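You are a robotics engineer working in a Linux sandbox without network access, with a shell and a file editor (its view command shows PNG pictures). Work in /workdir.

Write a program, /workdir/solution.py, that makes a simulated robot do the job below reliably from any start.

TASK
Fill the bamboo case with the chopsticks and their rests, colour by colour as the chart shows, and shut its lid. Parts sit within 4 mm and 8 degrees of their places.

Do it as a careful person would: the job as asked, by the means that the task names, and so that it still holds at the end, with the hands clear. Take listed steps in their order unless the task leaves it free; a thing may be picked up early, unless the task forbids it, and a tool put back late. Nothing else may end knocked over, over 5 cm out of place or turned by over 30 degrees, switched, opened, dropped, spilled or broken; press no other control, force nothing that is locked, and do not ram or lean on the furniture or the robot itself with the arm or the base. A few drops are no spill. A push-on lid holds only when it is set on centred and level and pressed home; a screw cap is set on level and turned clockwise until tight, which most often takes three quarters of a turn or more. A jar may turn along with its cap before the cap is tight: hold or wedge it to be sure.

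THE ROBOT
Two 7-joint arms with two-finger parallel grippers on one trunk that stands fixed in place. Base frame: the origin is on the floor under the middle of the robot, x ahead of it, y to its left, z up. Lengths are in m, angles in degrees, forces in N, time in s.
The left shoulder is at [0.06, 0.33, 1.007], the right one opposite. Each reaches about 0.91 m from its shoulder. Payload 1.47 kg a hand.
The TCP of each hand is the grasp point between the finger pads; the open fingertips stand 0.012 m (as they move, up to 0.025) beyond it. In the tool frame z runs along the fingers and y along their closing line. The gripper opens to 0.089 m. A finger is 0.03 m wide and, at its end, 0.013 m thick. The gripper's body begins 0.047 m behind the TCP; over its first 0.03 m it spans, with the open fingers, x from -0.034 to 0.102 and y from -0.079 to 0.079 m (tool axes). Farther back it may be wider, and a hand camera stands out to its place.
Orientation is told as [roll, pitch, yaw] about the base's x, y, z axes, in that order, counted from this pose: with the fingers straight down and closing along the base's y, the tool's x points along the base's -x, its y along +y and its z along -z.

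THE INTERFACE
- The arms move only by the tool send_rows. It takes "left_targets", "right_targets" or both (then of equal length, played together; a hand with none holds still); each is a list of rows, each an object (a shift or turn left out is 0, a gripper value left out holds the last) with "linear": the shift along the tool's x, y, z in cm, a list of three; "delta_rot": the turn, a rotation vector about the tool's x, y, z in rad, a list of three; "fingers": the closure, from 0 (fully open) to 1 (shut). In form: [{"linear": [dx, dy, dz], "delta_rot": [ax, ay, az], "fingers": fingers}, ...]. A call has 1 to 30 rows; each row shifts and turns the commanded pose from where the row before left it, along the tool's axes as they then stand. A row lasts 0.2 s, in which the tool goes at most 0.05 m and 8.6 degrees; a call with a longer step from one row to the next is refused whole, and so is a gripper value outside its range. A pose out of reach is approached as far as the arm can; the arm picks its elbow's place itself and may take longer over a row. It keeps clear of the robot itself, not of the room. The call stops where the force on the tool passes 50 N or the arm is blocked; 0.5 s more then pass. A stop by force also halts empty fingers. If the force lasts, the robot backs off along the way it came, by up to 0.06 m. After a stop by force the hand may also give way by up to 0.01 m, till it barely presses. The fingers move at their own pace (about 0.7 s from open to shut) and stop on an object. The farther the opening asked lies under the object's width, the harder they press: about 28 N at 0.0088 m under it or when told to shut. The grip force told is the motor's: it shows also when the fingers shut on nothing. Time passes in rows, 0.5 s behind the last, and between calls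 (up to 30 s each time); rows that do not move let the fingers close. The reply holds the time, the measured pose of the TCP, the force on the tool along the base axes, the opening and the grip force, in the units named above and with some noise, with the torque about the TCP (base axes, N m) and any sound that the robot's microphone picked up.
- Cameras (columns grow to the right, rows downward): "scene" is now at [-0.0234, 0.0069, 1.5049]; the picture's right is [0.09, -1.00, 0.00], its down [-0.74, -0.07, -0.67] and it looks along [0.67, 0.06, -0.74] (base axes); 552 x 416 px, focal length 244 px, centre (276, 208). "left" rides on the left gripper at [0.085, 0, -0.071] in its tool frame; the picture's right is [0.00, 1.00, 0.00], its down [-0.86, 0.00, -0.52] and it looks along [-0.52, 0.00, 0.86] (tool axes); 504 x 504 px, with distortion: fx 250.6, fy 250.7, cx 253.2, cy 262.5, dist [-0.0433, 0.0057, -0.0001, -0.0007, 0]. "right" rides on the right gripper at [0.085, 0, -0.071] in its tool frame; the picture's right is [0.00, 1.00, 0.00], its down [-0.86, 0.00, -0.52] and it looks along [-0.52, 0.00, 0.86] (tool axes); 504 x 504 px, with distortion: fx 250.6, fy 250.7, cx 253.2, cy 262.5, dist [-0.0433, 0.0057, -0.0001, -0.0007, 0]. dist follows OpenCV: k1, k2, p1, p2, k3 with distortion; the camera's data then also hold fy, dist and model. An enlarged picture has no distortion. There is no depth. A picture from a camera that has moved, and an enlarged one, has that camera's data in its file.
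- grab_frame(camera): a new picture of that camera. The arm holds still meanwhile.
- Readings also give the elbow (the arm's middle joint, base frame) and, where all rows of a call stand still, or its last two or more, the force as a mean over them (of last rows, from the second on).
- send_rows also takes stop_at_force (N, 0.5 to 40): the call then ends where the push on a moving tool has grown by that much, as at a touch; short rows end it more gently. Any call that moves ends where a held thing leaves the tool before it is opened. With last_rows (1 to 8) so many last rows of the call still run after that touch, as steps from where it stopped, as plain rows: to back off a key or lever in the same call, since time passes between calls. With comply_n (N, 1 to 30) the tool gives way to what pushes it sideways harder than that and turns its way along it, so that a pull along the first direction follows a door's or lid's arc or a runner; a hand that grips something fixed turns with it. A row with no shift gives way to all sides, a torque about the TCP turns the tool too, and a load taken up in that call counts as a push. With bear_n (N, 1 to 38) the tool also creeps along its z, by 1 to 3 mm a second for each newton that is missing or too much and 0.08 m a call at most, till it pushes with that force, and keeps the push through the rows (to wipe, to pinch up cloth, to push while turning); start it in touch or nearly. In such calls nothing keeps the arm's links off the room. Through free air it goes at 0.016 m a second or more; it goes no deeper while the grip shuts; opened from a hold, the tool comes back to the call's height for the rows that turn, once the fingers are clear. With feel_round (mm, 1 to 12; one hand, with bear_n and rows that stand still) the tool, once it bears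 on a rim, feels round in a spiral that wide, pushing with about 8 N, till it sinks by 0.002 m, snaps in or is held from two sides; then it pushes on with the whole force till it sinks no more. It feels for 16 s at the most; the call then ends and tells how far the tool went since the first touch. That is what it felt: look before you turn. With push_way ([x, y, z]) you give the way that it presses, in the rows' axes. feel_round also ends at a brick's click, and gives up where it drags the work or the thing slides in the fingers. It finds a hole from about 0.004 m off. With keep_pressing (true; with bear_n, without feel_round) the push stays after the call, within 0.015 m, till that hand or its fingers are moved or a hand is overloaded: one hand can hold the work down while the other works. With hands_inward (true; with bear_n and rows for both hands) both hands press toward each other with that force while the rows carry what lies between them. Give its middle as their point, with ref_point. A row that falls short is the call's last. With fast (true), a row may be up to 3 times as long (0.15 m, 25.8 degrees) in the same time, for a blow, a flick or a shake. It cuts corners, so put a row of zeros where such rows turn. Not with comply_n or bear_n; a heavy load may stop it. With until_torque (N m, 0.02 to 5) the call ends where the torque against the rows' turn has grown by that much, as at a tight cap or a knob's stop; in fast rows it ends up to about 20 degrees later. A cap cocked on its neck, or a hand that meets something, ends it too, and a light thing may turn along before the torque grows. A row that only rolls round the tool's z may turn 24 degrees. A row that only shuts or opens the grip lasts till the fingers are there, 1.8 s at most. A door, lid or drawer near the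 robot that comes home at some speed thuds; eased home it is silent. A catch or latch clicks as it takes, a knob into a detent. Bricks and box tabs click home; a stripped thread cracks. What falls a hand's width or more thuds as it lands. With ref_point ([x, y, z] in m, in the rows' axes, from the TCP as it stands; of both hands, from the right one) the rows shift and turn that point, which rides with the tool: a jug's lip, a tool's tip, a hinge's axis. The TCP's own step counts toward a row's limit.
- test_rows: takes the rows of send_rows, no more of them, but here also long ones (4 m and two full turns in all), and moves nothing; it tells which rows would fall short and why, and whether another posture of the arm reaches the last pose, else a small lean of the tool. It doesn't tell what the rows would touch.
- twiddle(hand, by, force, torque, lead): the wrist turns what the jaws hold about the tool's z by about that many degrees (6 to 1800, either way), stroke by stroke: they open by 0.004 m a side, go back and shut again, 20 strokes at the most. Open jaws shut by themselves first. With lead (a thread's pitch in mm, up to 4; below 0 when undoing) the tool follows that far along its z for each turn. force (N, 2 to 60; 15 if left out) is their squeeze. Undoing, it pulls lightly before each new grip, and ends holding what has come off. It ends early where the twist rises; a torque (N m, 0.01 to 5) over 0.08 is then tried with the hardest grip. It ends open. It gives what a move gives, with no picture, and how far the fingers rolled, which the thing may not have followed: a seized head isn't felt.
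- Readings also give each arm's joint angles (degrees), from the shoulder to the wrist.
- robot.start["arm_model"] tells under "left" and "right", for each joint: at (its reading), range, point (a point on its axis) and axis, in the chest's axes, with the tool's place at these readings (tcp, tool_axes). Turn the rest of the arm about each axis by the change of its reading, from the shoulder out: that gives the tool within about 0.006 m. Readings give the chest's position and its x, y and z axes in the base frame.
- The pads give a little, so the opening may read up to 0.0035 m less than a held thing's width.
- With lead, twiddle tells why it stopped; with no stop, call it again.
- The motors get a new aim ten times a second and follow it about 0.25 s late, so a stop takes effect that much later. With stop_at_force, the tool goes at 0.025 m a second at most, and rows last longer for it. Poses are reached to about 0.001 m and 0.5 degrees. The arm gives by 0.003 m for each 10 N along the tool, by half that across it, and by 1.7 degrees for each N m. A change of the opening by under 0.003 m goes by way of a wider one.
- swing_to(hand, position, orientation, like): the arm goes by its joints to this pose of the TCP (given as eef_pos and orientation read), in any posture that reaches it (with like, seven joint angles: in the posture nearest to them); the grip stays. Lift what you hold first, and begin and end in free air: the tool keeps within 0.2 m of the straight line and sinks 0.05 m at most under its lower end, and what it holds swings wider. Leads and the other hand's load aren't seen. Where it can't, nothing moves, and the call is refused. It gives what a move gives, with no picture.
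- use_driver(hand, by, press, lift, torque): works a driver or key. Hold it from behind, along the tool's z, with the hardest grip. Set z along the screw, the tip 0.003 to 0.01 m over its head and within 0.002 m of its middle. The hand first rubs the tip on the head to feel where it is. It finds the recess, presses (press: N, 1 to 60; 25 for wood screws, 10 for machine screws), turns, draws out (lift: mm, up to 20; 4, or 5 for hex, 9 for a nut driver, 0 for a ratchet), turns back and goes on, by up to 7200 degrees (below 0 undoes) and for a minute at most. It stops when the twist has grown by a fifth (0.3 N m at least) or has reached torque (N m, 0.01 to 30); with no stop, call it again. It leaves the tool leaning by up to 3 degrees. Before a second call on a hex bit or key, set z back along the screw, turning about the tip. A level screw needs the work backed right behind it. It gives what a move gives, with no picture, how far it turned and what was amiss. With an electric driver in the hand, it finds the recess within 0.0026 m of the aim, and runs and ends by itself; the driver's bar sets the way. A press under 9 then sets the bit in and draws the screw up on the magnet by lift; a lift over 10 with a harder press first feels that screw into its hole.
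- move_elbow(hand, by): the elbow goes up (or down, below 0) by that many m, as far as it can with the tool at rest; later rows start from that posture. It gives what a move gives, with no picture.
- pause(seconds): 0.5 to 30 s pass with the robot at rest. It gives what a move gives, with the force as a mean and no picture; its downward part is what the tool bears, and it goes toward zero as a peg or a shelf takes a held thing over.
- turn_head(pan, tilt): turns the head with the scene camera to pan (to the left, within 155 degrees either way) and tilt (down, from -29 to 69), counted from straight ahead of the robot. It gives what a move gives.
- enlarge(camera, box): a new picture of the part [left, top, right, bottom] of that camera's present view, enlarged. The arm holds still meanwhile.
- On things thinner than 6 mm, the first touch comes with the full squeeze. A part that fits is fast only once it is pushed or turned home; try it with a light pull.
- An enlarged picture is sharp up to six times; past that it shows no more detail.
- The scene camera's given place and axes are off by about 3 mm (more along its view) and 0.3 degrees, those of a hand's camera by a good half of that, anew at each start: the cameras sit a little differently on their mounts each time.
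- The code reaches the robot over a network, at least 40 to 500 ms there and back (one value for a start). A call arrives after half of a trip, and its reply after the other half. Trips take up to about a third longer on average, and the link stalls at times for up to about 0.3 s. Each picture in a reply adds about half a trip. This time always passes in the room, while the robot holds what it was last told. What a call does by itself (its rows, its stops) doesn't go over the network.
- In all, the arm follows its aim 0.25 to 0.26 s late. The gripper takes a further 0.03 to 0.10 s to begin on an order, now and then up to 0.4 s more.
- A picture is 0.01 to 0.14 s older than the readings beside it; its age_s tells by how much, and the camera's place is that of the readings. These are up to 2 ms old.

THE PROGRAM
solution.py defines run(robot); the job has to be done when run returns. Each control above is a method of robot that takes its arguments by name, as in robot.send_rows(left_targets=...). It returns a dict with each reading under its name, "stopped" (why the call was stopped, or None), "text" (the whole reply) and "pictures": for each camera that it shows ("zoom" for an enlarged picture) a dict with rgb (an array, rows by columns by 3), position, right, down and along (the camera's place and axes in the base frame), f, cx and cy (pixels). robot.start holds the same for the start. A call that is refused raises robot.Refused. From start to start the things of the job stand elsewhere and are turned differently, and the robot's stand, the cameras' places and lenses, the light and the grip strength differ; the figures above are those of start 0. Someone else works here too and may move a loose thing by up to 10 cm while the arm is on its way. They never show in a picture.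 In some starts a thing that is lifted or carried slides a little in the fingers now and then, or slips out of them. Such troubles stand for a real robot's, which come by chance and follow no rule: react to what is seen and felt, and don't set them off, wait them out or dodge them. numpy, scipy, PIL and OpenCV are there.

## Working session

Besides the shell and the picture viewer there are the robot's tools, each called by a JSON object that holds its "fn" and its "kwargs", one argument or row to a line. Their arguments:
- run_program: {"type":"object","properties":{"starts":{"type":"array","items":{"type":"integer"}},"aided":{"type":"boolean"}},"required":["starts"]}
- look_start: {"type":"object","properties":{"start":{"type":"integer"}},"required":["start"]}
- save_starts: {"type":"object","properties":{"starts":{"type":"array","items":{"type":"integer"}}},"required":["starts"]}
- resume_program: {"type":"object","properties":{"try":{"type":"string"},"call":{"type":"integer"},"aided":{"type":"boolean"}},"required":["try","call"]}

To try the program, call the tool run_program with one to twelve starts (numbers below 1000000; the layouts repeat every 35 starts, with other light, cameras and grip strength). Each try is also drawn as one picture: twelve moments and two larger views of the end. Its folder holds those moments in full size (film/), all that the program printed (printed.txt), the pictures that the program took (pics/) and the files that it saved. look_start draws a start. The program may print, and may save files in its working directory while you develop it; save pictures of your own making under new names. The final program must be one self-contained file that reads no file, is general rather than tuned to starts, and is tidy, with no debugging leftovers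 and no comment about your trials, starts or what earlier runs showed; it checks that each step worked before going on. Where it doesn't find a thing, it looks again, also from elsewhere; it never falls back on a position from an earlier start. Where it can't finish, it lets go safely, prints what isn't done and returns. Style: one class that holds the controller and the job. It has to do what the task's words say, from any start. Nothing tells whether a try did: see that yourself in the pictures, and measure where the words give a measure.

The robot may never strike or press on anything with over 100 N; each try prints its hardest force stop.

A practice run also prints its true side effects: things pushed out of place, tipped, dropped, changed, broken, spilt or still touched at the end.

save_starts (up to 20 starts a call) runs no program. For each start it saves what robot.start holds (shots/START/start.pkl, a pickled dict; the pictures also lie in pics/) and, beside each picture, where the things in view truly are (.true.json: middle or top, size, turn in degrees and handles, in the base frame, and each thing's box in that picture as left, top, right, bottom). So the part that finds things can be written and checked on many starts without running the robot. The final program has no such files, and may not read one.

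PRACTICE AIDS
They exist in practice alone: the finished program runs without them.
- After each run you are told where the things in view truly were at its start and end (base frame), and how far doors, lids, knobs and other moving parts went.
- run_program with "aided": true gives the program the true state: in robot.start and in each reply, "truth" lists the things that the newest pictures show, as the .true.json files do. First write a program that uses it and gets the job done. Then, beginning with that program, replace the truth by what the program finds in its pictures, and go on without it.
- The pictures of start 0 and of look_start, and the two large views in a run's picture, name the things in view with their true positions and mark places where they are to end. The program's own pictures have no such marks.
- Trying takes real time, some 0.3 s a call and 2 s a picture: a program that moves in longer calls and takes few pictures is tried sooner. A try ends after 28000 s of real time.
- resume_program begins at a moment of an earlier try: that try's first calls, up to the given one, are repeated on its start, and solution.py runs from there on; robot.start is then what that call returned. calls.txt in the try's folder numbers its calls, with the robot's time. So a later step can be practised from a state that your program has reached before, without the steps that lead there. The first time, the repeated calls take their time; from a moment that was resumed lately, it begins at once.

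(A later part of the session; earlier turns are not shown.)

{"fn": "run_program", "kwargs": {
  "starts": [1089,1092,1094,1095,1097,1099,1100,1101,1102,1103,1105,1106],
  "aided": true
}}

```text
start 1089: the program ran to its end; ended at 928 s after 567 calls; force stops 0; side effects: none; picture: runs/022_start1089/film.png
truly, at the start (base frame, m): bamboo case middle [0.617, 0.17, 0.753], turned -92.0 degrees; red chopstick rest middle [0.472, -0.054, 0.748], turned 27.0 degrees; red chopstick middle [0.7, 0.433, 0.758], turned 0.0 degrees; red chopstick middle [0.7, -0.135, 0.758], turned 180.0 degrees; yellow chopstick rest middle [0.512, 0.496, 0.748], turned 75.0 degrees; yellow chopstick middle [0.7, 0.377, 0.758], turned 0.0 degrees; yellow chopstick middle [0.7, -0.191, 0.758], turned 180.0 degrees; green chopstick rest middle [0.469, -0.162, 0.748], turned 39.0 degrees; green chopstick middle [0.7, 0.461, 0.758], turned 0.0 degrees; green chopstick middle [0.7, -0.163, 0.758], turned 180.0 degrees; blue chopstick rest middle [0.472, 0.365, 0.748], turned -89.0 degrees; blue chopstick middle [0.7, 0.349, 0.758], turned 0.0 degrees; blue chopstick middle [0.7, -0.107, 0.758], turned 180.0 degrees; black chopstick rest middle [0.539, -0.165, 0.748], turned -35.0 degrees; black chopstick middle [0.7, 0.405, 0.758], turned 0.0 degrees; black chopstick middle [0.7, -0.079, 0.758], turned 180.0 degrees
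truly, at the end (base frame, m): bamboo case middle [0.615, 0.17, 0.753], turned -92.0 degrees; red chopstick rest middle [0.696, 0.284, 0.753], turned -92.0 degrees; red chopstick middle [0.681, 0.134, 0.758], turned -92.0 degrees; red chopstick middle [0.697, 0.133, 0.758], turned -92.0 degrees; yellow chopstick rest middle [0.657, 0.285, 0.753], turned 88.0 degrees; yellow chopstick middle [0.644, 0.136, 0.758], turned -92.0 degrees; yellow chopstick middle [0.661, 0.135, 0.758], turned -92.0 degrees; green chopstick rest middle [0.62, 0.287, 0.753], turned -92.0 degrees; green chopstick middle [0.607, 0.137, 0.758], turned -92.0 degrees; green chopstick middle [0.623, 0.137, 0.758], turned -92.0 degrees; blue chopstick rest middle [0.58, 0.289, 0.753], turned 88.0 degrees; blue chopstick middle [0.568, 0.138, 0.758], turned -92.0 degrees; blue chopstick middle [0.584, 0.139, 0.758], turned -92.0 degrees; black chopstick rest middle [0.542, 0.29, 0.753], turned -91.0 degrees; black chopstick middle [0.545, 0.139, 0.758], turned -92.0 degrees; black chopstick middle [0.53, 0.14, 0.758], turned -92.0 degrees
Done: the case is packed and its lid is shut.

start 1092: the program ran to its end; ended at 815 s after 552 calls; force stops 0; side effects: none; picture: runs/022_start1092/film.png
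truly, at the start (base frame, m): bamboo case middle [0.605, 0.085, 0.753], turned -90.0 degrees; red chopstick rest middle [0.502, -0.136, 0.748], turned 65.0 degrees; red chopstick middle [0.7, 0.383, 0.758], turned 0.0 degrees; red chopstick middle [0.7, -0.185, 0.758], turned 180.0 degrees; yellow chopstick rest middle [0.511, 0.424, 0.748], turned -96.0 degrees; yellow chopstick middle [0.7, 0.327, 0.758], turned 0.0 degrees; yellow chopstick middle [0.7, -0.241, 0.758], turned 180.0 degrees; green chopstick rest middle [0.504, -0.245, 0.748], turned -12.0 degrees; green chopstick middle [0.7, 0.411, 0.758], turned 0.0 degrees; green chopstick middle [0.7, -0.213, 0.758], turned 180.0 degrees; blue chopstick rest middle [0.524, 0.33, 0.748], turned 122.0 degrees; blue chopstick middle [0.7, 0.299, 0.758], turned 0.0 degrees; blue chopstick middle [0.7, -0.157, 0.758], turned 180.0 degrees; black chopstick rest middle [0.511, -0.188, 0.748], turned -6.0 degrees; black chopstick middle [0.7, 0.355, 0.758], turned 0.0 degrees; black chopstick middle [0.7, -0.129, 0.758], turned 180.0 degrees
truly, at the end (base frame, m): bamboo case middle [0.605, 0.083, 0.753], turned -90.0 degrees; red chopstick rest middle [0.679, 0.199, 0.753], turned -90.0 degrees; red chopstick middle [0.688, 0.05, 0.758], turned -90.0 degrees; red chopstick middle [0.673, 0.051, 0.758], turned -90.0 degrees; yellow chopstick rest middle [0.641, 0.201, 0.753], turned 90.0 degrees; yellow chopstick middle [0.635, 0.049, 0.758], turned -90.0 degrees; yellow chopstick middle [0.65, 0.051, 0.758], turned -90.0 degrees; green chopstick rest middle [0.603, 0.201, 0.753], turned 90.0 degrees; green chopstick middle [0.613, 0.049, 0.758], turned -90.0 degrees; green chopstick middle [0.597, 0.051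, 0.758], turned -90.0 degrees; blue chopstick rest middle [0.565, 0.2, 0.753], turned -90.0 degrees; blue chopstick middle [0.574, 0.049, 0.758], turned -90.0 degrees; blue chopstick middle [0.559, 0.051, 0.758], turned -90.0 degrees; black chopstick rest middle [0.527, 0.199, 0.753], turned -90.0 degrees; black chopstick middle [0.536, 0.048, 0.758], turned -90.0 degrees; black chopstick middle [0.52, 0.05, 0.758], turned -90.0 degrees
Done: the case is packed and its lid is shut.

start 1094: the program ran to its end; ended at 837 s after 504 calls; force stops 0; side effects: none; picture: runs/022_start1094/film.png
truly, at the start (base frame, m): bamboo case middle [0.597, 0.258, 0.753], turned -95.0 degrees; red chopstick rest middle [0.503, 0.044, 0.748], turned 90.0 degrees; red chopstick middle [0.65, 0.533, 0.758], turned 0.0 degrees; red chopstick middle [0.65, -0.035, 0.758], turned 180.0 degrees; yellow chopstick rest middle [0.499, 0.481, 0.748], turned -87.0 degrees; yellow chopstick middle [0.65, 0.477, 0.758], turned 0.0 degrees; yellow chopstick middle [0.65, -0.091, 0.758], turned 180.0 degrees; green chopstick rest middle [0.427, -0.099, 0.748], turned 17.0 degrees; green chopstick middle [0.65, 0.561, 0.758], turned 0.0 degrees; green chopstick middle [0.65, -0.063, 0.758], turned 180.0 degrees; blue chopstick rest middle [0.429, 0.552, 0.748], turned 94.0 degrees; blue chopstick middle [0.65, 0.449, 0.758], turned 0.0 degrees; blue chopstick middle [0.65, -0.007, 0.758], turned 180.0 degrees; black chopstick rest middle [0.483, -0.052, 0.748], turned 28.0 degrees; black chopstick middle [0.65, 0.505, 0.758], turned 0.0 degrees; black chopstick middle [0.65, 0.021, 0.758], turned 180.0 degrees
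truly, at the end (base frame, m): bamboo case middle [0.597, 0.258, 0.753], turned -96.0 degrees; red chopstick rest middle [0.684, 0.366, 0.753], turned -96.0 degrees; red chopstick middle [0.662, 0.217, 0.758], turned -95.0 degrees; red chopstick middle [0.677, 0.217, 0.758], turned -96.0 degrees; yellow chopstick rest middle [0.645, 0.37, 0.753], turned 84.0 degrees; yellow chopstick middle [0.624, 0.221, 0.758], turned -95.0 degrees; yellow chopstick middle [0.639, 0.22, 0.758], turned -96.0 degrees; green chopstick rest middle [0.607, 0.374, 0.753], turned 84.0 degrees; green chopstick middle [0.586, 0.225, 0.758], turned -95.0 degrees; green chopstick middle [0.602, 0.224, 0.758], turned -96.0 degrees; blue chopstick rest middle [0.569, 0.377, 0.753], turned 84.0 degrees; blue chopstick middle [0.548, 0.228, 0.758], turned -96.0 degrees; blue chopstick middle [0.563, 0.228, 0.758], turned -96.0 degrees; black chopstick rest middle [0.533, 0.38, 0.753], turned -96.0 degrees; black chopstick middle [0.525, 0.23, 0.758], turned -96.0 degrees; black chopstick middle [0.511, 0.234, 0.758], turned -95.0 degrees
Done: the case is packed and its lid is shut.

start 1095: the program ran to its end; ended at 1063 s after 547 calls; force stops 0; side effects: none; picture: runs/022_start1095/film.png
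truly, at the start (base frame, m): bamboo case middle [0.639, 0.069, 0.753], turned -92.0 degrees; red chopstick rest middle [0.485, -0.041, 0.748], turned 86.0 degrees; red chopstick middle [0.7, 0.383, 0.758], turned 0.0 degrees; red chopstick middle [0.7, -0.185, 0.758], turned 180.0 degrees; yellow chopstick rest middle [0.499, 0.379, 0.748], turned -26.0 degrees; yellow chopstick middle [0.7, 0.327, 0.758], turned 0.0 degrees; yellow chopstick middle [0.7, -0.241, 0.758], turned 180.0 degrees; green chopstick rest middle [0.538, -0.259, 0.748], turned 22.0 degrees; green chopstick middle [0.7, 0.411, 0.758], turned 0.0 degrees; green chopstick middle [0.7, -0.213, 0.758], turned 180.0 degrees; blue chopstick rest middle [0.544, 0.288, 0.748], turned 71.0 degrees; blue chopstick middle [0.7, 0.299, 0.758], turned 0.0 degrees; blue chopstick middle [0.7, -0.157, 0.758], turned 180.0 degrees; black chopstick rest middle [0.523, -0.198, 0.748], turned 12.0 degrees; black chopstick middle [0.7, 0.355, 0.758], turned 0.0 degrees; black chopstick middle [0.7, -0.129, 0.758], turned 180.0 degrees
truly, at the end (base frame, m): bamboo case middle [0.638, 0.068, 0.753], turned -92.0 degrees; red chopstick rest middle [0.717, 0.183, 0.753], turned -91.0 degrees; red chopstick middle [0.722, 0.033, 0.758], turned -92.0 degrees; red chopstick middle [0.705, 0.034, 0.758], turned -92.0 degrees; yellow chopstick rest middle [0.679, 0.185, 0.753], turned 89.0 degrees; yellow chopstick middle [0.666, 0.034, 0.758], turned -92.0 degrees; yellow chopstick middle [0.683, 0.033, 0.758], turned -92.0 degrees; green chopstick rest middle [0.641, 0.186, 0.753], turned -92.0 degrees; green chopstick middle [0.63, 0.035, 0.758], turned -92.0 degrees; green chopstick middle [0.645, 0.035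, 0.758], turned -91.0 degrees; blue chopstick rest middle [0.604, 0.186, 0.753], turned -92.0 degrees; blue chopstick middle [0.607, 0.035, 0.758], turned -91.0 degrees; blue chopstick middle [0.592, 0.037, 0.758], turned -92.0 degrees; black chopstick rest middle [0.566, 0.187, 0.753], turned -92.0 degrees; black chopstick middle [0.569, 0.037, 0.758], turned -92.0 degrees; black chopstick middle [0.552, 0.038, 0.758], turned -92.0 degrees
Done: the case is packed and its lid is shut.

start 1097: the program ran to its end; ended at 786 s after 526 calls; force stops 0; side effects: none; picture: runs/022_start1097/film.png
truly, at the start (base frame, m): bamboo case middle [0.598, 0.167, 0.753], turned -86.0 degrees; red chopstick rest middle [0.551, -0.062, 0.748], turned 115.0 degrees; red chopstick middle [0.7, 0.433, 0.758], turned 0.0 degrees; red chopstick middle [0.7, -0.135, 0.758], turned 180.0 degrees; yellow chopstick rest middle [0.499, 0.472, 0.748], turned 97.0 degrees; yellow chopstick middle [0.7, 0.377, 0.758], turned 0.0 degrees; yellow chopstick middle [0.7, -0.191, 0.758], turned 180.0 degrees; green chopstick rest middle [0.496, -0.203, 0.748], turned 0.0 degrees; green chopstick middle [0.7, 0.461, 0.758], turned 0.0 degrees; green chopstick middle [0.7, -0.163, 0.758], turned 180.0 degrees; blue chopstick rest middle [0.506, 0.403, 0.748], turned 6.0 degrees; blue chopstick middle [0.7, 0.349, 0.758], turned 0.0 degrees; blue chopstick middle [0.7, -0.107, 0.758], turned 180.0 degrees; black chopstick rest middle [0.5, -0.122, 0.748], turned -162.0 degrees; black chopstick middle [0.7, 0.405, 0.758], turned 0.0 degrees; black chopstick middle [0.7, -0.079, 0.758], turned 180.0 degrees
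truly, at the end (base frame, m): bamboo case middle [0.598, 0.166, 0.753], turned -86.0 degrees; red chopstick rest middle [0.666, 0.288, 0.753], turned -85.0 degrees; red chopstick middle [0.669, 0.14, 0.758], turned -86.0 degrees; red chopstick middle [0.684, 0.138, 0.758], turned -86.0 degrees; yellow chopstick rest middle [0.628, 0.287, 0.753], turned -86.0 degrees; yellow chopstick middle [0.647, 0.138, 0.758], turned -86.0 degrees; yellow chopstick middle [0.632, 0.135, 0.758], turned -86.0 degrees; green chopstick rest middle [0.591, 0.282, 0.753], turned 94.0 degrees; green chopstick middle [0.593, 0.134, 0.758], turned -86.0 degrees; green chopstick middle [0.61, 0.133, 0.758], turned -86.0 degrees; blue chopstick rest middle [0.552, 0.28, 0.753], turned -86.0 degrees; blue chopstick middle [0.572, 0.13, 0.758], turned -86.0 degrees; blue chopstick middle [0.556, 0.129, 0.758], turned -86.0 degrees; black chopstick rest middle [0.513, 0.278, 0.753], turned -85.0 degrees; black chopstick middle [0.532, 0.129, 0.758], turned -86.0 degrees; black chopstick middle [0.517, 0.126, 0.758], turned -86.0 degrees
Done: the case is packed and its lid is shut.

start 1099: the program ran to its end; ended at 1185 s after 684 calls; force stops 0; side effects: none; picture: runs/022_start1099/film.png
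truly, at the start (base frame, m): bamboo case middle [0.532, 0.247, 0.753], turned -90.0 degrees; red chopstick rest middle [0.423, 0.021, 0.748], turned -31.0 degrees; red chopstick middle [0.6, 0.533, 0.758], turned 0.0 degrees; red chopstick middle [0.6, -0.035, 0.758], turned 180.0 degrees; yellow chopstick rest middle [0.398, 0.517, 0.748], turned -89.0 degrees; yellow chopstick middle [0.6, 0.477, 0.758], turned 0.0 degrees; yellow chopstick middle [0.6, -0.091, 0.758], turned 180.0 degrees; green chopstick rest middle [0.366, -0.119, 0.748], turned -4.0 degrees; green chopstick middle [0.6, 0.561, 0.758], turned 0.0 degrees; green chopstick middle [0.6, -0.063, 0.758], turned 180.0 degrees; blue chopstick rest middle [0.395, 0.452, 0.748], turned -119.0 degrees; blue chopstick middle [0.6, 0.449, 0.758], turned 0.0 degrees; blue chopstick middle [0.6, -0.007, 0.758], turned 180.0 degrees; black chopstick rest middle [0.415, -0.052, 0.748], turned 112.0 degrees; black chopstick middle [0.6, 0.505, 0.758], turned 0.0 degrees; black chopstick middle [0.6, 0.021, 0.758], turned 180.0 degrees
truly, at the end (base frame, m): bamboo case middle [0.532, 0.246, 0.753], turned -90.0 degrees; red chopstick rest middle [0.608, 0.363, 0.753], turned 92.0 degrees; red chopstick middle [0.617, 0.214, 0.758], turned -89.0 degrees; red chopstick middle [0.6, 0.213, 0.758], turned -90.0 degrees; yellow chopstick rest middle [0.568, 0.364, 0.753], turned -89.0 degrees; yellow chopstick middle [0.579, 0.213, 0.758], turned -89.0 degrees; yellow chopstick middle [0.562, 0.212, 0.758], turned -90.0 degrees; green chopstick rest middle [0.532, 0.363, 0.753], turned -89.0 degrees; green chopstick middle [0.541, 0.214, 0.758], turned -89.0 degrees; green chopstick middle [0.525, 0.213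, 0.758], turned -90.0 degrees; blue chopstick rest middle [0.492, 0.363, 0.753], turned -90.0 degrees; blue chopstick middle [0.502, 0.214, 0.758], turned -89.0 degrees; blue chopstick middle [0.487, 0.213, 0.758], turned -90.0 degrees; black chopstick rest middle [0.455, 0.363, 0.753], turned -90.0 degrees; black chopstick middle [0.449, 0.212, 0.758], turned -90.0 degrees; black chopstick middle [0.464, 0.212, 0.758], turned -90.0 degrees
Done: the case is packed and its lid is shut.

start 1100: the program ran to its end; ended at 941 s after 594 calls; force stops 0; side effects: none; picture: runs/022_start1100/film.png
truly, at the start (base frame, m): bamboo case middle [0.596, 0.157, 0.753], turned -89.0 degrees; red chopstick rest middle [0.486, -0.038, 0.748], turned -176.0 degrees; red chopstick middle [0.65, 0.483, 0.758], turned 0.0 degrees; red chopstick middle [0.65, -0.085, 0.758], turned 180.0 degrees; yellow chopstick rest middle [0.462, 0.522, 0.748], turned -161.0 degrees; yellow chopstick middle [0.65, 0.427, 0.758], turned 0.0 degrees; yellow chopstick middle [0.65, -0.141, 0.758], turned 180.0 degrees; green chopstick rest middle [0.45, -0.138, 0.748], turned 44.0 degrees; green chopstick middle [0.65, 0.511, 0.758], turned 0.0 degrees; green chopstick middle [0.65, -0.113, 0.758], turned 180.0 degrees; blue chopstick rest middle [0.444, 0.385, 0.748], turned 147.0 degrees; blue chopstick middle [0.65, 0.399, 0.758], turned 0.0 degrees; blue chopstick middle [0.65, -0.057, 0.758], turned 180.0 degrees; black chopstick rest middle [0.423, -0.057, 0.748], turned 14.0 degrees; black chopstick middle [0.65, 0.455, 0.758], turned 0.0 degrees; black chopstick middle [0.65, -0.029, 0.758], turned 180.0 degrees
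truly, at the end (base frame, m): bamboo case middle [0.597, 0.156, 0.753], turned -89.0 degrees; red chopstick rest middle [0.672, 0.274, 0.753], turned -89.0 degrees; red chopstick middle [0.681, 0.124, 0.758], turned -89.0 degrees; red chopstick middle [0.666, 0.123, 0.758], turned -89.0 degrees; yellow chopstick rest middle [0.633, 0.274, 0.753], turned -89.0 degrees; yellow chopstick middle [0.628, 0.123, 0.758], turned -89.0 degrees; yellow chopstick middle [0.644, 0.123, 0.758], turned -89.0 degrees; green chopstick rest middle [0.595, 0.273, 0.753], turned 91.0 degrees; green chopstick middle [0.59, 0.123, 0.758], turned -89.0 degrees; green chopstick middle [0.606, 0.124, 0.758], turned -89.0 degrees; blue chopstick rest middle [0.557, 0.273, 0.753], turned 90.0 degrees; blue chopstick middle [0.567, 0.122, 0.758], turned -89.0 degrees; blue chopstick middle [0.552, 0.123, 0.758], turned -89.0 degrees; black chopstick rest middle [0.519, 0.273, 0.753], turned -89.0 degrees; black chopstick middle [0.529, 0.123, 0.758], turned -89.0 degrees; black chopstick middle [0.514, 0.122, 0.758], turned -89.0 degrees
Done: the case is packed and its lid is shut.

start 1101: the program ran to its end; ended at 909 s after 538 calls; force stops 0; side effects: none; picture: runs/022_start1101/film.png
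truly, at the start (base frame, m): bamboo case middle [0.556, 0.088, 0.753], turned -68.0 degrees; red chopstick rest middle [0.439, -0.169, 0.748], turned 127.0 degrees; red chopstick middle [0.6, 0.383, 0.758], turned 0.0 degrees; red chopstick middle [0.6, -0.185, 0.758], turned 180.0 degrees; yellow chopstick rest middle [0.419, 0.458, 0.748], turned -154.0 degrees; yellow chopstick middle [0.6, 0.327, 0.758], turned 0.0 degrees; yellow chopstick middle [0.6, -0.241, 0.758], turned 180.0 degrees; green chopstick rest middle [0.416, -0.251, 0.748], turned 87.0 degrees; green chopstick middle [0.6, 0.411, 0.758], turned 0.0 degrees; green chopstick middle [0.6, -0.213, 0.758], turned 180.0 degrees; blue chopstick rest middle [0.444, 0.318, 0.748], turned 93.0 degrees; blue chopstick middle [0.6, 0.299, 0.758], turned 0.0 degrees; blue chopstick middle [0.6, -0.157, 0.758], turned 180.0 degrees; black chopstick rest middle [0.378, -0.158, 0.748], turned -88.0 degrees; black chopstick middle [0.6, 0.355, 0.758], turned 0.0 degrees; black chopstick middle [0.6, -0.129, 0.758], turned 180.0 degrees
truly, at the end (base frame, m): bamboo case middle [0.557, 0.087, 0.753], turned -68.0 degrees; red chopstick rest middle [0.584, 0.223, 0.753], turned 112.0 degrees; red chopstick middle [0.633, 0.081, 0.758], turned -68.0 degrees; red chopstick middle [0.647, 0.089, 0.758], turned -68.0 degrees; yellow chopstick rest middle [0.548, 0.211, 0.753], turned 112.0 degrees; yellow chopstick middle [0.612, 0.074, 0.758], turned -68.0 degrees; yellow chopstick middle [0.597, 0.068, 0.758], turned -68.0 degrees; green chopstick rest middle [0.513, 0.196, 0.753], turned -68.0 degrees; green chopstick middle [0.576, 0.059, 0.758], turned -68.0 degrees; green chopstick middle [0.562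, 0.053, 0.758], turned -68.0 degrees; blue chopstick rest middle [0.478, 0.181, 0.753], turned 111.0 degrees; blue chopstick middle [0.541, 0.045, 0.758], turned -68.0 degrees; blue chopstick middle [0.527, 0.04, 0.758], turned -68.0 degrees; black chopstick rest middle [0.442, 0.167, 0.753], turned -68.0 degrees; black chopstick middle [0.49, 0.025, 0.758], turned -68.0 degrees; black chopstick middle [0.505, 0.032, 0.758], turned -68.0 degrees
Done: the case is packed and its lid is shut.

start 1102: the program ran to its end; ended at 2518 s after 1513 calls; force stops 0; side effects: none; picture: runs/022_start1102/film.png
truly, at the start (base frame, m): bamboo case middle [0.588, 0.199, 0.753], turned -99.0 degrees; red chopstick rest middle [0.482, -0.013, 0.748], turned 119.0 degrees; red chopstick middle [0.65, 0.483, 0.758], turned 0.0 degrees; red chopstick middle [0.65, -0.085, 0.758], turned 180.0 degrees; yellow chopstick rest middle [0.498, 0.542, 0.748], turned 88.0 degrees; yellow chopstick middle [0.65, 0.427, 0.758], turned 0.0 degrees; yellow chopstick middle [0.65, -0.141, 0.758], turned 180.0 degrees; green chopstick rest middle [0.448, -0.144, 0.748], turned 162.0 degrees; green chopstick middle [0.65, 0.511, 0.758], turned 0.0 degrees; green chopstick middle [0.65, -0.113, 0.758], turned 180.0 degrees; blue chopstick rest middle [0.474, 0.455, 0.748], turned -102.0 degrees; blue chopstick middle [0.65, 0.399, 0.758], turned 0.0 degrees; blue chopstick middle [0.65, -0.057, 0.758], turned 180.0 degrees; black chopstick rest middle [0.427, 0.034, 0.748], turned 78.0 degrees; black chopstick middle [0.65, 0.455, 0.758], turned 0.0 degrees; black chopstick middle [0.65, -0.029, 0.758], turned 180.0 degrees
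truly, at the end (base frame, m): 
Not done: not in its place: blue rest, black chopstick. 13 of 15 parts are packed and the lid isn't shut.

start 1103: the program ran to its end; ended at 981 s after 542 calls; force stops 0; side effects: none; picture: runs/022_start1103/film.png
truly, at the start (base frame, m): bamboo case middle [0.522, 0.051, 0.753], turned -92.0 degrees; red chopstick rest middle [0.511, -0.193, 0.748], turned 89.0 degrees; red chopstick middle [0.65, 0.333, 0.758], turned 0.0 degrees; red chopstick middle [0.65, -0.235, 0.758], turned 180.0 degrees; yellow chopstick rest middle [0.437, 0.418, 0.748], turned -107.0 degrees; yellow chopstick middle [0.65, 0.277, 0.758], turned 0.0 degrees; yellow chopstick middle [0.65, -0.291, 0.758], turned 180.0 degrees; green chopstick rest middle [0.469, -0.297, 0.748], turned 115.0 degrees; green chopstick middle [0.65, 0.361, 0.758], turned 0.0 degrees; green chopstick middle [0.65, -0.263, 0.758], turned 180.0 degrees; blue chopstick rest middle [0.49, 0.302, 0.748], turned -102.0 degrees; blue chopstick middle [0.65, 0.249, 0.758], turned 0.0 degrees; blue chopstick middle [0.65, -0.207, 0.758], turned 180.0 degrees; black chopstick rest middle [0.433, -0.206, 0.748], turned -135.0 degrees; black chopstick middle [0.65, 0.305, 0.758], turned 0.0 degrees; black chopstick middle [0.65, -0.179, 0.758], turned 180.0 degrees
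truly, at the end (base frame, m): bamboo case middle [0.523, 0.051, 0.753], turned -92.0 degrees; red chopstick rest middle [0.601, 0.166, 0.753], turned 90.0 degrees; red chopstick middle [0.606, 0.017, 0.758], turned -91.0 degrees; red chopstick middle [0.59, 0.015, 0.758], turned -92.0 degrees; yellow chopstick rest middle [0.565, 0.166, 0.753], turned 89.0 degrees; yellow chopstick middle [0.552, 0.019, 0.758], turned -91.0 degrees; yellow chopstick middle [0.568, 0.016, 0.758], turned -91.0 degrees; green chopstick rest middle [0.526, 0.169, 0.753], turned -92.0 degrees; green chopstick middle [0.513, 0.02, 0.758], turned -91.0 degrees; green chopstick middle [0.53, 0.017, 0.758], turned -92.0 degrees; blue chopstick rest middle [0.489, 0.17, 0.753], turned 89.0 degrees; blue chopstick middle [0.491, 0.02, 0.758], turned -92.0 degrees; blue chopstick middle [0.476, 0.018, 0.758], turned -92.0 degrees; black chopstick rest middle [0.45, 0.171, 0.753], turned 89.0 degrees; black chopstick middle [0.438, 0.02, 0.758], turned -91.0 degrees; black chopstick middle [0.65, -0.179, 0.758], turned 180.0 degrees
Not done: not in its place: black chopstick. 14 of 15 parts are packed and the lid isn't shut.

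start 1105: the program ran to its end; ended at 979 s after 551 calls; force stops 0; side effects: none; picture: runs/022_start1105/film.png
truly, at the start (base frame, m): bamboo case middle [0.552, 0.069, 0.753], turned -88.0 degrees; red chopstick rest middle [0.398, -0.112, 0.748], turned 33.0 degrees; red chopstick middle [0.6, 0.383, 0.758], turned 0.0 degrees; red chopstick middle [0.6, -0.185, 0.758], turned -180.0 degrees; yellow chopstick rest middle [0.415, 0.437, 0.748], turned -41.0 degrees; yellow chopstick middle [0.6, 0.327, 0.758], turned 0.0 degrees; yellow chopstick middle [0.6, -0.241, 0.758], turned -180.0 degrees; green chopstick rest middle [0.401, -0.187, 0.748], turned 82.0 degrees; green chopstick middle [0.6, 0.411, 0.758], turned 0.0 degrees; green chopstick middle [0.6, -0.213, 0.758], turned -180.0 degrees; blue chopstick rest middle [0.387, 0.186, 0.748], turned 6.0 degrees; blue chopstick middle [0.6, 0.299, 0.758], turned 0.0 degrees; blue chopstick middle [0.6, -0.157, 0.758], turned -180.0 degrees; black chopstick rest middle [0.451, -0.2, 0.748], turned -72.0 degrees; black chopstick middle [0.6, 0.355, 0.758], turned 0.0 degrees; black chopstick middle [0.6, -0.129, 0.758], turned -180.0 degrees
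truly, at the end (base frame, m): bamboo case middle [0.552, 0.069, 0.753], turned -88.0 degrees; red chopstick rest middle [0.625, 0.187, 0.753], turned -88.0 degrees; red chopstick middle [0.637, 0.037, 0.758], turned -88.0 degrees; red chopstick middle [0.622, 0.037, 0.758], turned -88.0 degrees; yellow chopstick rest middle [0.586, 0.186, 0.753], turned -88.0 degrees; yellow chopstick middle [0.599, 0.036, 0.758], turned -88.0 degrees; yellow chopstick middle [0.583, 0.037, 0.758], turned -88.0 degrees; green chopstick rest middle [0.548, 0.185, 0.753], turned -88.0 degrees; green chopstick middle [0.561, 0.035, 0.758], turned -89.0 degrees; green chopstick middle [0.546, 0.035, 0.758], turned -88.0 degrees; blue chopstick rest middle [0.511, 0.185, 0.753], turned 92.0 degrees; blue chopstick middle [0.523, 0.034, 0.758], turned -89.0 degrees; blue chopstick middle [0.507, 0.034, 0.758], turned -88.0 degrees; black chopstick rest middle [0.472, 0.185, 0.753], turned -88.0 degrees; black chopstick middle [0.469, 0.032, 0.758], turned -89.0 degrees; black chopstick middle [0.486, 0.033, 0.758], turned -88.0 degrees
Done: the case is packed and its lid is shut.

start 1106: the program ran to its end; ended at 853 s after 522 calls; force stops 0; side effects: none; picture: runs/022_start1106/film.png
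truly, at the start (base frame, m): bamboo case middle [0.624, 0.093, 0.753], turned -81.0 degrees; red chopstick rest middle [0.527, -0.111, 0.748], turned 17.0 degrees; red chopstick middle [0.7, 0.383, 0.758], turned 0.0 degrees; red chopstick middle [0.7, -0.185, 0.758], turned 180.0 degrees; yellow chopstick rest middle [0.565, 0.469, 0.748], turned -14.0 degrees; yellow chopstick middle [0.7, 0.327, 0.758], turned 0.0 degrees; yellow chopstick middle [0.7, -0.241, 0.758], turned 180.0 degrees; green chopstick rest middle [0.536, -0.181, 0.748], turned -11.0 degrees; green chopstick middle [0.7, 0.411, 0.758], turned 0.0 degrees; green chopstick middle [0.7, -0.213, 0.758], turned 180.0 degrees; blue chopstick rest middle [0.503, 0.365, 0.748], turned -37.0 degrees; blue chopstick middle [0.7, 0.299, 0.758], turned 0.0 degrees; blue chopstick middle [0.7, -0.157, 0.758], turned 180.0 degrees; black chopstick rest middle [0.468, -0.191, 0.748], turned 101.0 degrees; black chopstick middle [0.7, 0.355, 0.758], turned 0.0 degrees; black chopstick middle [0.7, -0.129, 0.758], turned 180.0 degrees
truly, at the end (base frame, m): bamboo case middle [0.626, 0.093, 0.753], turned -81.0 degrees; red chopstick rest middle [0.683, 0.22, 0.753], turned -81.0 degrees; red chopstick middle [0.714, 0.074, 0.758], turned -80.0 degrees; red chopstick middle [0.698, 0.072, 0.758], turned -81.0 degrees; yellow chopstick rest middle [0.644, 0.215, 0.753], turned -81.0 degrees; yellow chopstick middle [0.662, 0.065, 0.758], turned -81.0 degrees; yellow chopstick middle [0.676, 0.068, 0.758], turned -81.0 degrees; green chopstick rest middle [0.606, 0.209, 0.753], turned -81.0 degrees; green chopstick middle [0.624, 0.058, 0.758], turned -81.0 degrees; green chopstick middle [0.64, 0.063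, 0.758], turned -81.0 degrees; blue chopstick rest middle [0.571, 0.203, 0.753], turned 99.0 degrees; blue chopstick middle [0.602, 0.056, 0.758], turned -81.0 degrees; blue chopstick middle [0.586, 0.054, 0.758], turned -81.0 degrees; black chopstick rest middle [0.533, 0.196, 0.753], turned 99.0 degrees; black chopstick middle [0.564, 0.048, 0.758], turned -81.0 degrees; black chopstick middle [0.547, 0.048, 0.758], turned -81.0 degrees
Done: the case is packed and its lid is shut.
```

```bash
cd /workdir; python sm.py 022; grep -v '^      #' runs/022_start1103/log.txt | grep -n -i 'black\|SEARCH\|MIRAGE' | cut -c1-220 | head -80
```

```text
1089 END 1528 CLOSER again:blackr MOVED?:blackr-0.076 SEARCH again:blackr SOUND
1092 END 1396 CLOSER feel:yellowr0.038 SOUND
1094 END 1412 CLOSER
1095 END 1549 CLOSER feel:greenr0.000
1097 END 1435 feel:bluer-0.038 SOUND
1099 END 2090 CLOSER*4 SEARCH CLOSER again:redr MOVED?:redr0.076 again:redr feel:redr0.076 again:greenr again:greenr/stop*3 feel:bluer-0.038 again:blackr/stop SOUND
1100 END 1569 SLIPPED SEARCH MOVE FAILED TROUBLE REGAIN SEARCH again:redc feel:greenr0.000 feel:bluer-0.038 SOUND
1101 END 1567 again:blackr MOVED?:blackr-0.076 again:blackr
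1102 END 3157 CLOSER*3 SEARCH REGAIN CLOSER feel:yellowr0.038 MOVED?:greenc0.008 again:greenc again:bluer again:bluer/stop*10 CLOSER ROOM again:bluer/stop*11 CLOSER ROOM again:bluer/stop*12 CLOSER ROOM TROUBLE NOT DONE
1103 END 1951 CLOSER*5 feel:yellowr0.038 CLOSER ROOM CLOSER ROOM CLOSER ROOM TROUBLE NOT DONE
1105 END 1717 CLOSER feel:redr0.076 MOVED?:greenr0.000 again:greenr feel:greenr0.000
1106 END 1374 SOUND
6:chart ['red', 'yellow', 'green', 'blue', 'black'] 0.8546184387695708 0.3481587527869804
137:      guess black chopstick [0.658 0.306 0.758] 0.63 0 0
138:      guess black chopstick [0.828 0.179 0.758] 0.69 0 0
139:      guess black chopstick [ 0.65  -0.177  0.755] 0.55 0 2
140:      guess black chopstick [0.822 0.319 0.758] 0.40 0 0
141:      guess black chopstick [ 0.65  -0.177  0.756] 0.55 0 2
142:      guess black chopstick [ 0.455 -0.084  0.755] 0.12 0 3
143:      guess black chopstick [ 0.538 -0.057  0.748] 0.03 0 2
144:      guess black chopstick [ 0.595 -0.095  0.755] 0.00 0 1
145:      guess black chopstick [ 0.65  -0.177  0.756] 0.55 0 2
146:      guess black chopstick [ 0.486 -0.173  0.749] 0.13 0 2
147:      guess black chopstick [ 0.485 -0.178  0.755] 0.01 0 2
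148:      guess black chopstick [0.448 0.258 0.753] 0.14 0 2
149:      guess black chopstick [0.272 0.276 0.761] 0.01 0 2
150:      guess black chopstick [0.279 0.283 0.754] 0.00 0 2
151:      guess black chopstick [0.443 0.272 0.752] 0.16 0 2
152:      guess black chopstick [0.447 0.272 0.755] 0.16 0 2
153:      guess black chopstick [0.448 0.258 0.753] 0.13 0 2
154:      guess black chopstick [0.452 0.29  0.748] 0.09 0 2
155:      guess black chopstick [0.617 0.451 0.749] 0.62 0 2
157:  known black chopstick [0.828 0.179 0.758] 0 TRUE-est [-124.6 -178.8    0.2] yaw -89.5 tilt 0 z [0.754, 0.761]
158:      guess black chopstick [0.658 0.306 0.758] 0.63 0 0
159:      guess black chopstick [ 0.65  -0.177  0.755] 0.55 0 2
160:      guess black chopstick [0.822 0.319 0.758] 0.40 0 0
161:      guess black chopstick [ 0.486 -0.173  0.749] 0.13 0 2
162:      guess black chopstick [ 0.65  -0.177  0.756] 0.55 0 2
163:      guess black chopstick [ 0.455 -0.084  0.755] 0.12 0 3
164:      guess black chopstick [ 0.538 -0.057  0.748] 0.03 0 2
165:      guess black chopstick [ 0.595 -0.095  0.755] 0.00 0 1
166:      guess black chopstick [ 0.65  -0.177  0.756] 0.55 0 2
167:      guess black chopstick [ 0.486 -0.173  0.749] 0.13 0 2
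168:      guess black chopstick [ 0.485 -0.178  0.755] 0.01 0 2
169:      guess black chopstick [0.448 0.258 0.753] 0.14 0 2
170:      guess black chopstick [0.272 0.276 0.761] 0.01 0 2
171:      guess black chopstick [0.279 0.283 0.754] 0.00 0 2
172:      guess black chopstick [0.443 0.272 0.752] 0.16 0 2
173:      guess black chopstick [0.447 0.272 0.755] 0.16 0 2
174:      guess black chopstick [0.448 0.258 0.753] 0.13 0 2
175:      guess black chopstick [0.452 0.29  0.748] 0.09 0 2
176:      guess black chopstick [0.617 0.451 0.749] 0.62 0 2
178:      guess black chopstick [0.681 0.324 0.758] 0.18 0 1
179:      guess black chopstick [0.65  0.305 0.757] 0.95 0 1
180:  known black chopstick [0.65  0.305 0.757] 0 TRUE-est [-0.  -0.5  0.6] yaw -0.0 tilt 0 z [0.754, 0.761]
181:      guess black rest [ 0.434 -0.206  0.748] 0.83 0 2
182:  known black rest [ 0.434 -0.206  0.748] 0 TRUE-est [-1.3  0.7 -0.2] yaw -0.1 tilt 0 z [0.74, 0.757]
322:black chopstick -0.084 left cost 1.3 (180, 0.0) pitch 0 rolls 0 -21 direct clock 764.4 1622 droop -0.001
323:    examine black chopstick 0.92 0.92 0 [ 0.1 -0.5  1.5] [-0.   0.3  0. ] TRUE-est [-0.2  0.  -0.9] yaw -0.0 tilt 0 z [0.754, 0.761]
331:    examine black chopstick 0.80 0.92 0 [-0.8 -0.3 -0.3] [-0.   0.3 -0.4] TRUE-est [ 0.6 -0.8  0.5] yaw 0.6 tilt 0 z [0.754, 0.761]
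335:black rest -0.076 left cost 0.1 (0, 0.0) pitch 0 rolls 0 0 direct clock 803.2 1739 droop 0.005
336:    examine black rest 0.75 0.85 0 [-0.8  1.1 -0.6] [0.  0.  0.2] TRUE-est [-0.5 -0.4  0.4] yaw -0.3 tilt 0 z [0.74, 0.757]
343:    examine black rest 0.99 1.00 0 [-0.6  0.8 -0.7] [-0.  -0.   0.5] TRUE-est [-0.2 -1.4 -0.1] yaw -0.1 tilt 0 z [0.745, 0.762]
360:  inspect black chopstick 0.78 [ 0.6  0.5 -0.9] [-0.  -0.3 -0.3] TRUE-est [ 1.  -0.3  0.2] yaw 0.5 tilt 0 z [0.754, 0.761]
361:  inspect black rest 0.96 [-1.1  0.2 -0.6] [0.  0.  0.3] TRUE-est [-0.7 -0.3 -0.8] yaw 0.5 tilt 0 z [0.745, 0.762]
379:  inspect black chopstick 0.80 [0.3 1.1 0.6] [ 0.   0.2 -0.4] TRUE-est [ 1.  -0.2  0.2] yaw 0.5 tilt 0 z [0.754, 0.761]
380:  inspect black rest 0.96 [-1.1  0.4 -0.1] [ 0.  -0.   0.6] TRUE-est [-0.7 -0.1 -0.8] yaw 0.5 tilt 0 z [0.745, 0.762]
398:  inspect black chopstick 0.85 [0.3 1.1 0.4] [-0.  -0.1 -0.4] TRUE-est [ 1.  -0.3  0.2] yaw 0.5 tilt 0 z [0.754, 0.761]
399:  inspect black rest 0.93 [-1.   0.2 -0.5] [ 0.  -0.   0.8] TRUE-est [-0.7 -0.2 -0.8] yaw 0.5 tilt 0 z [0.745, 0.762]
400:TROUBLE not in its place: black chopstick
401:NOT DONE not in its place: black chopstick
```

```bash
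cd /workdir && sed -n '1,420p' runs/022_start1103/log.txt | grep -v 'guess' | awk 'NR<130' | cut -c1-200 | grep -v '^      #' | head -70; echo ......; grep -v '^      #' runs/022_start1103/log.txt | sed -n '326,346p' | cut -c1-200; ls runs/022_start1103 runs/022_start1103/pics | head -20
```

```text
unfolded left [-22.9, -24.9, -14.2, 127.0, -6.1, 77.4, -34.6] 0.002
    elbow 0.022 -> 0.006
unfolded right [-9.0, -27.3, -25.1, 127.1, -11.5, 78.2, -29.2] 0.006
    case [-0.   0.1 -0. ] 0.00 0.90
    lid 120.0 0.87
chart ['red', 'yellow', 'green', 'blue', 'black'] 0.8546184387695708 0.3481587527869804
    swung [-13.0, 8.6, -4.4, 88.5, 0.8, 82.8, -17.4] 0.001 None
    swung [-4.2, 9.0, -14.1, 88.2, 2.3, 83.2, -18.4] 0.001 None
calibrated [0.9  0.92 0.92 0.95 0.95 0.9  0.96 0.91 0.98] [523.2  51.8 739.8] {'scene': array([-0.8, -1.4, -4.6, -4.4, -2. ,  4.2]), 'left': array([ 2.4,  2. , -1.2,  2.8, -1.6, -1.3]), 'right': array
    swung [-4.1, 8.9, -14.3, 88.2, 2.3, 83.2, -18.6] -0.001 None
    lid 120.0 0.95
  known red chopstick [ 0.651 -0.234  0.756] 0 TRUE-est [0.6 1.4 2.4] yaw -0.7 tilt 0 z [0.754, 0.761]
  known yellow chopstick [ 0.651 -0.289  0.757] 0 TRUE-est [0.7 1.9 0.6] yaw -1.1 tilt 0 z [0.754, 0.761]
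  known green chopstick [ 0.65  -0.261  0.757] 0 TRUE-est [0.3 1.6 1. ] yaw -0.7 tilt 0 z [0.754, 0.761]
  known blue chopstick [0.65  0.25  0.758] 0 TRUE-est [-0.2 -0.6  0.2] yaw -0.1 tilt 0 z [0.754, 0.761]
  CLOSER
  known red chopstick [0.65  0.333 0.758] 0 TRUE-est [ 0.1 -0.3 -0.5] yaw -0.1 tilt 0 z [0.754, 0.761]
  CLOSER
  known yellow chopstick [0.65  0.277 0.756] 0 TRUE-est [-0.2 -0.1  1.8] yaw -0.2 tilt 0 z [0.754, 0.761]
  CLOSER
  known green chopstick [0.65  0.361 0.758] 0 TRUE-est [-0.3 -0.5 -0.4] yaw -0.0 tilt 0 z [0.754, 0.761]
  known blue chopstick [ 0.65  -0.205  0.756] 0 TRUE-est [0.5 1.6 2.3] yaw -0.7 tilt 0 z [0.754, 0.761]
  known red rest [ 0.512 -0.192  0.749] 0 TRUE-est [ 0.9 -1.  -0.7] yaw -0.8 tilt 0 z [0.74, 0.757]
  known yellow rest [0.437 0.419 0.748] 0 TRUE-est [-0.8  0.3 -0.4] yaw -0.7 tilt 0 z [0.74, 0.757]
  known green rest [ 0.47  -0.297  0.748] 0 TRUE-est [0.1 0.6 0.4] yaw 0.9 tilt 0 z [0.74, 0.757]
  known blue rest [0.49  0.303 0.748] 0 TRUE-est [-0.8  0.3 -0. ] yaw -1.0 tilt 0 z [0.74, 0.757]
  CLOSER
  known black chopstick [0.828 0.179 0.758] 0 TRUE-est [-124.6 -178.8    0.2] yaw -89.5 tilt 0 z [0.754, 0.761]
  CLOSER
  known black chopstick [0.65  0.305 0.757] 0 TRUE-est [-0.  -0.5  0.6] yaw -0.0 tilt 0 z [0.754, 0.761]
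  known black rest [ 0.434 -0.206  0.748] 0 TRUE-est [-1.3  0.7 -0.2] yaw -0.1 tilt 0 z [0.74, 0.757]
red chopstick 0.084 left cost 1.4 (180, 0.0) pitch 0 rolls 0 14 direct clock 243.1 984 droop 0.002
    examine red chopstick 0.94 0.93 0 [ 0.4 -0.3 -0.3] [-0.   0.5  0. ] TRUE-est [-0.3 -0.  -0.2] yaw -0.1 tilt 0 z [0.754, 0.761]
    creep [-0.   1.2 -0.2] [-0.1, 0.6, -1.1] False
    gripped 0.0062 of 0.0060 [0.6, -1.1, -0.3]
    lifted 0.0062 [0.4, -0.1, 0.8]
    case [ 0.  0. -0.] 0.06 1.00
    creep [-0.2  0.1  1.1] [0.8, 0.0, -0.3] False
    lowered [ 0.2 -0.2  0.7] [-0.1, -1.2, 0.0] False
    case [ 0.1  0.2 -0. ] 0.00 1.00
    examine red chopstick 0.84 0.88 0 [-0.9  0.9 -0. ] [ 0.  -0.2  0. ] TRUE-est [ 0.7 -0.1  0.2] yaw 0.4 tilt 13 z [0.754, 0.762]
  SEATED
red chopstick 0.068 right cost 3.2 (0, 0.0) pitch 0 rolls 0 21 direct clock 284.9 1045 droop 0.002
    swung [-10.1, 9.0, -7.2, 88.0, 1.0, 83.2, -17.3] 0.000 None
    examine red chopstick 0.98 0.97 0 [-0.4  0.5  3.2] [-0.   1.6 -0.6] TRUE-est [ 1.   0.9 -0.7] yaw -0.1 tilt 0 z [0.754, 0.761]
    creep [ 0.1 -0.  -0.2] [1.2, -0.5, 0.8] False
    gripped 0.0059 of 0.0060 [-0.7, -0.9, -0.6]
    lifted 0.0059 [0.4, 0.4, -1.1]
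    case [-0.2  0.3  0. ] 0.02 0.97
    creep [ 0.7  0.4 -0.8] [-0.1, 0.7, 0.2] False
    lowered [ 1.6  0.4 -0.4] [-0.8, 0.5, -0.3] False
    case [0.1 0.  0. ] 0.06 0.95
    examine red chopstick 0.92 1.00 0 [-0.3  0.1  0.4] [ 0.  -0.1  0.1] TRUE-est [ 1.  -0.2 -0.1] yaw 0.4 tilt 16 z [0.754, 0.762]
  SEATED
red rest 0.076 left cost 8.4 (180, 0.0) pitch 10 rolls 0 8 direct clock 334.2 1104 droop 0.001
    swung [-8.2, 9.1, -9.5, 88.0, 1.6, 83.2, -17.9] -0.000 None
    examine red rest 1.00 1.00 0 [ 0.8 -0.1 -0.1] [-0.  -0.  -0.3] TRUE-est [ 0.1 -0.9 -0.6] yaw -0.6 tilt 0 z [0.74, 0.757]
    creep [-0.2  0.8  0.4] [0.2, 0.8, 0.0] False
    gripped 0.0161 of 0.0160 [0.1, 0.0, 0.1]
    lifted 0.0161 [0.1, 0.0, -1.3]
    case [ 0.7 -0.2  0. ] 0.08 1.00
    creep [-0.9 -0.2  0.5] [-0.5, -0.4, 0.7] False
    case [-0.6  0.1 -0. ] 0.04 1.00
    examine red rest 0.97 1.00 0 [-1.   0.8  0.3] [-0. -0.  1.] TRUE-est [ 0.8  0.  -1.1] yaw 0.3 tilt 0 z [0.745, 0.762]
  SEATED
yellow chopstick 0.046 right cost 0.5 (0, 0.0) pitch 0 rolls 0 0 direct clock 378.1 1148 droop 0.002
    swung [-11.1, 8.8, -6.3, 88.2, 0.9, 83.1, -17.4] 0.002 None
    examine yellow chopstick 0.93 0.90 0 [-0.   1.   1.2] [-0.   0.4 -0.9] TRUE-est [ 0.7  0.8 -0.7] yaw -0.2 tilt 0 z [0.754, 0.761]
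    creep [-0.7 -0.4  1.5] [-0.4, -0.6, 0.1] False
    gripped 0.0060 of 0.0060 [0.3, 0.0, -0.1]
......
    lifted 0.0057 [-0.1, -0.4, 0.1]
    case [-0.2  0.4 -0. ] 0.02 1.00
    creep [ 0.   0.7 -0.1] [-0.6, 0.3, -0.9] False
    lowered [ 1.1 -0.2  0.4] [-0.2, -0.1, 0.2] False
    case [ 0.1 -0.9  0. ] 0.10 1.00
    examine black chopstick 0.80 0.92 0 [-0.8 -0.3 -0.3] [-0.   0.3 -0.4] TRUE-est [ 0.6 -0.8  0.5] yaw 0.6 tilt 0 z [0.754, 0.761]
  SEATED
  CLOSER
  ROOM None
black rest -0.076 left cost 0.1 (0, 0.0) pitch 0 rolls 0 0 direct clock 803.2 1739 droop 0.005
    examine black rest 0.75 0.85 0 [-0.8  1.1 -0.6] [0.  0.  0.2] TRUE-est [-0.5 -0.4  0.4] yaw -0.3 tilt 0 z [0.74, 0.757]
    creep [-0.1  0.1  0.6] [-0.2, 0.4, 0.4] False
    gripped 0.0160 of 0.0160 [-0.3, 0.1, 0.2]
    lifted 0.016 [0.1, 0.0, 0.1]
    case [ 0.   0.2 -0. ] 0.05 0.93
    creep [-0.   0.1 -1.2] [0.4, -0.4, -0.3] True
    case [ 0.1  0.1 -0. ] 0.04 1.00
    examine black rest 0.99 1.00 0 [-0.6  0.8 -0.7] [-0.  -0.   0.5] TRUE-est [-0.2 -1.4 -0.1] yaw -0.1 tilt 0 z [0.745, 0.762]
  SEATED
    swung [-37.0, -24.3, -2.7, 127.4, -1.5, 76.8, -39.3] 0.001 None
    swung [-4.5, 9.4, -13.4, 87.7, 2.0, 83.5, -18.0] -0.001 None
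runs/022_start1103:
calls.txt
dump.pkl
film
film.png
log.txt
pics
printed.txt
solution.py

runs/022_start1103/pics:
000_left.json
000_left.png
000_right.json
000_right.png
000_scene.json
000_scene.png
006_scene.json
006_scene.png
007_scene.json
```

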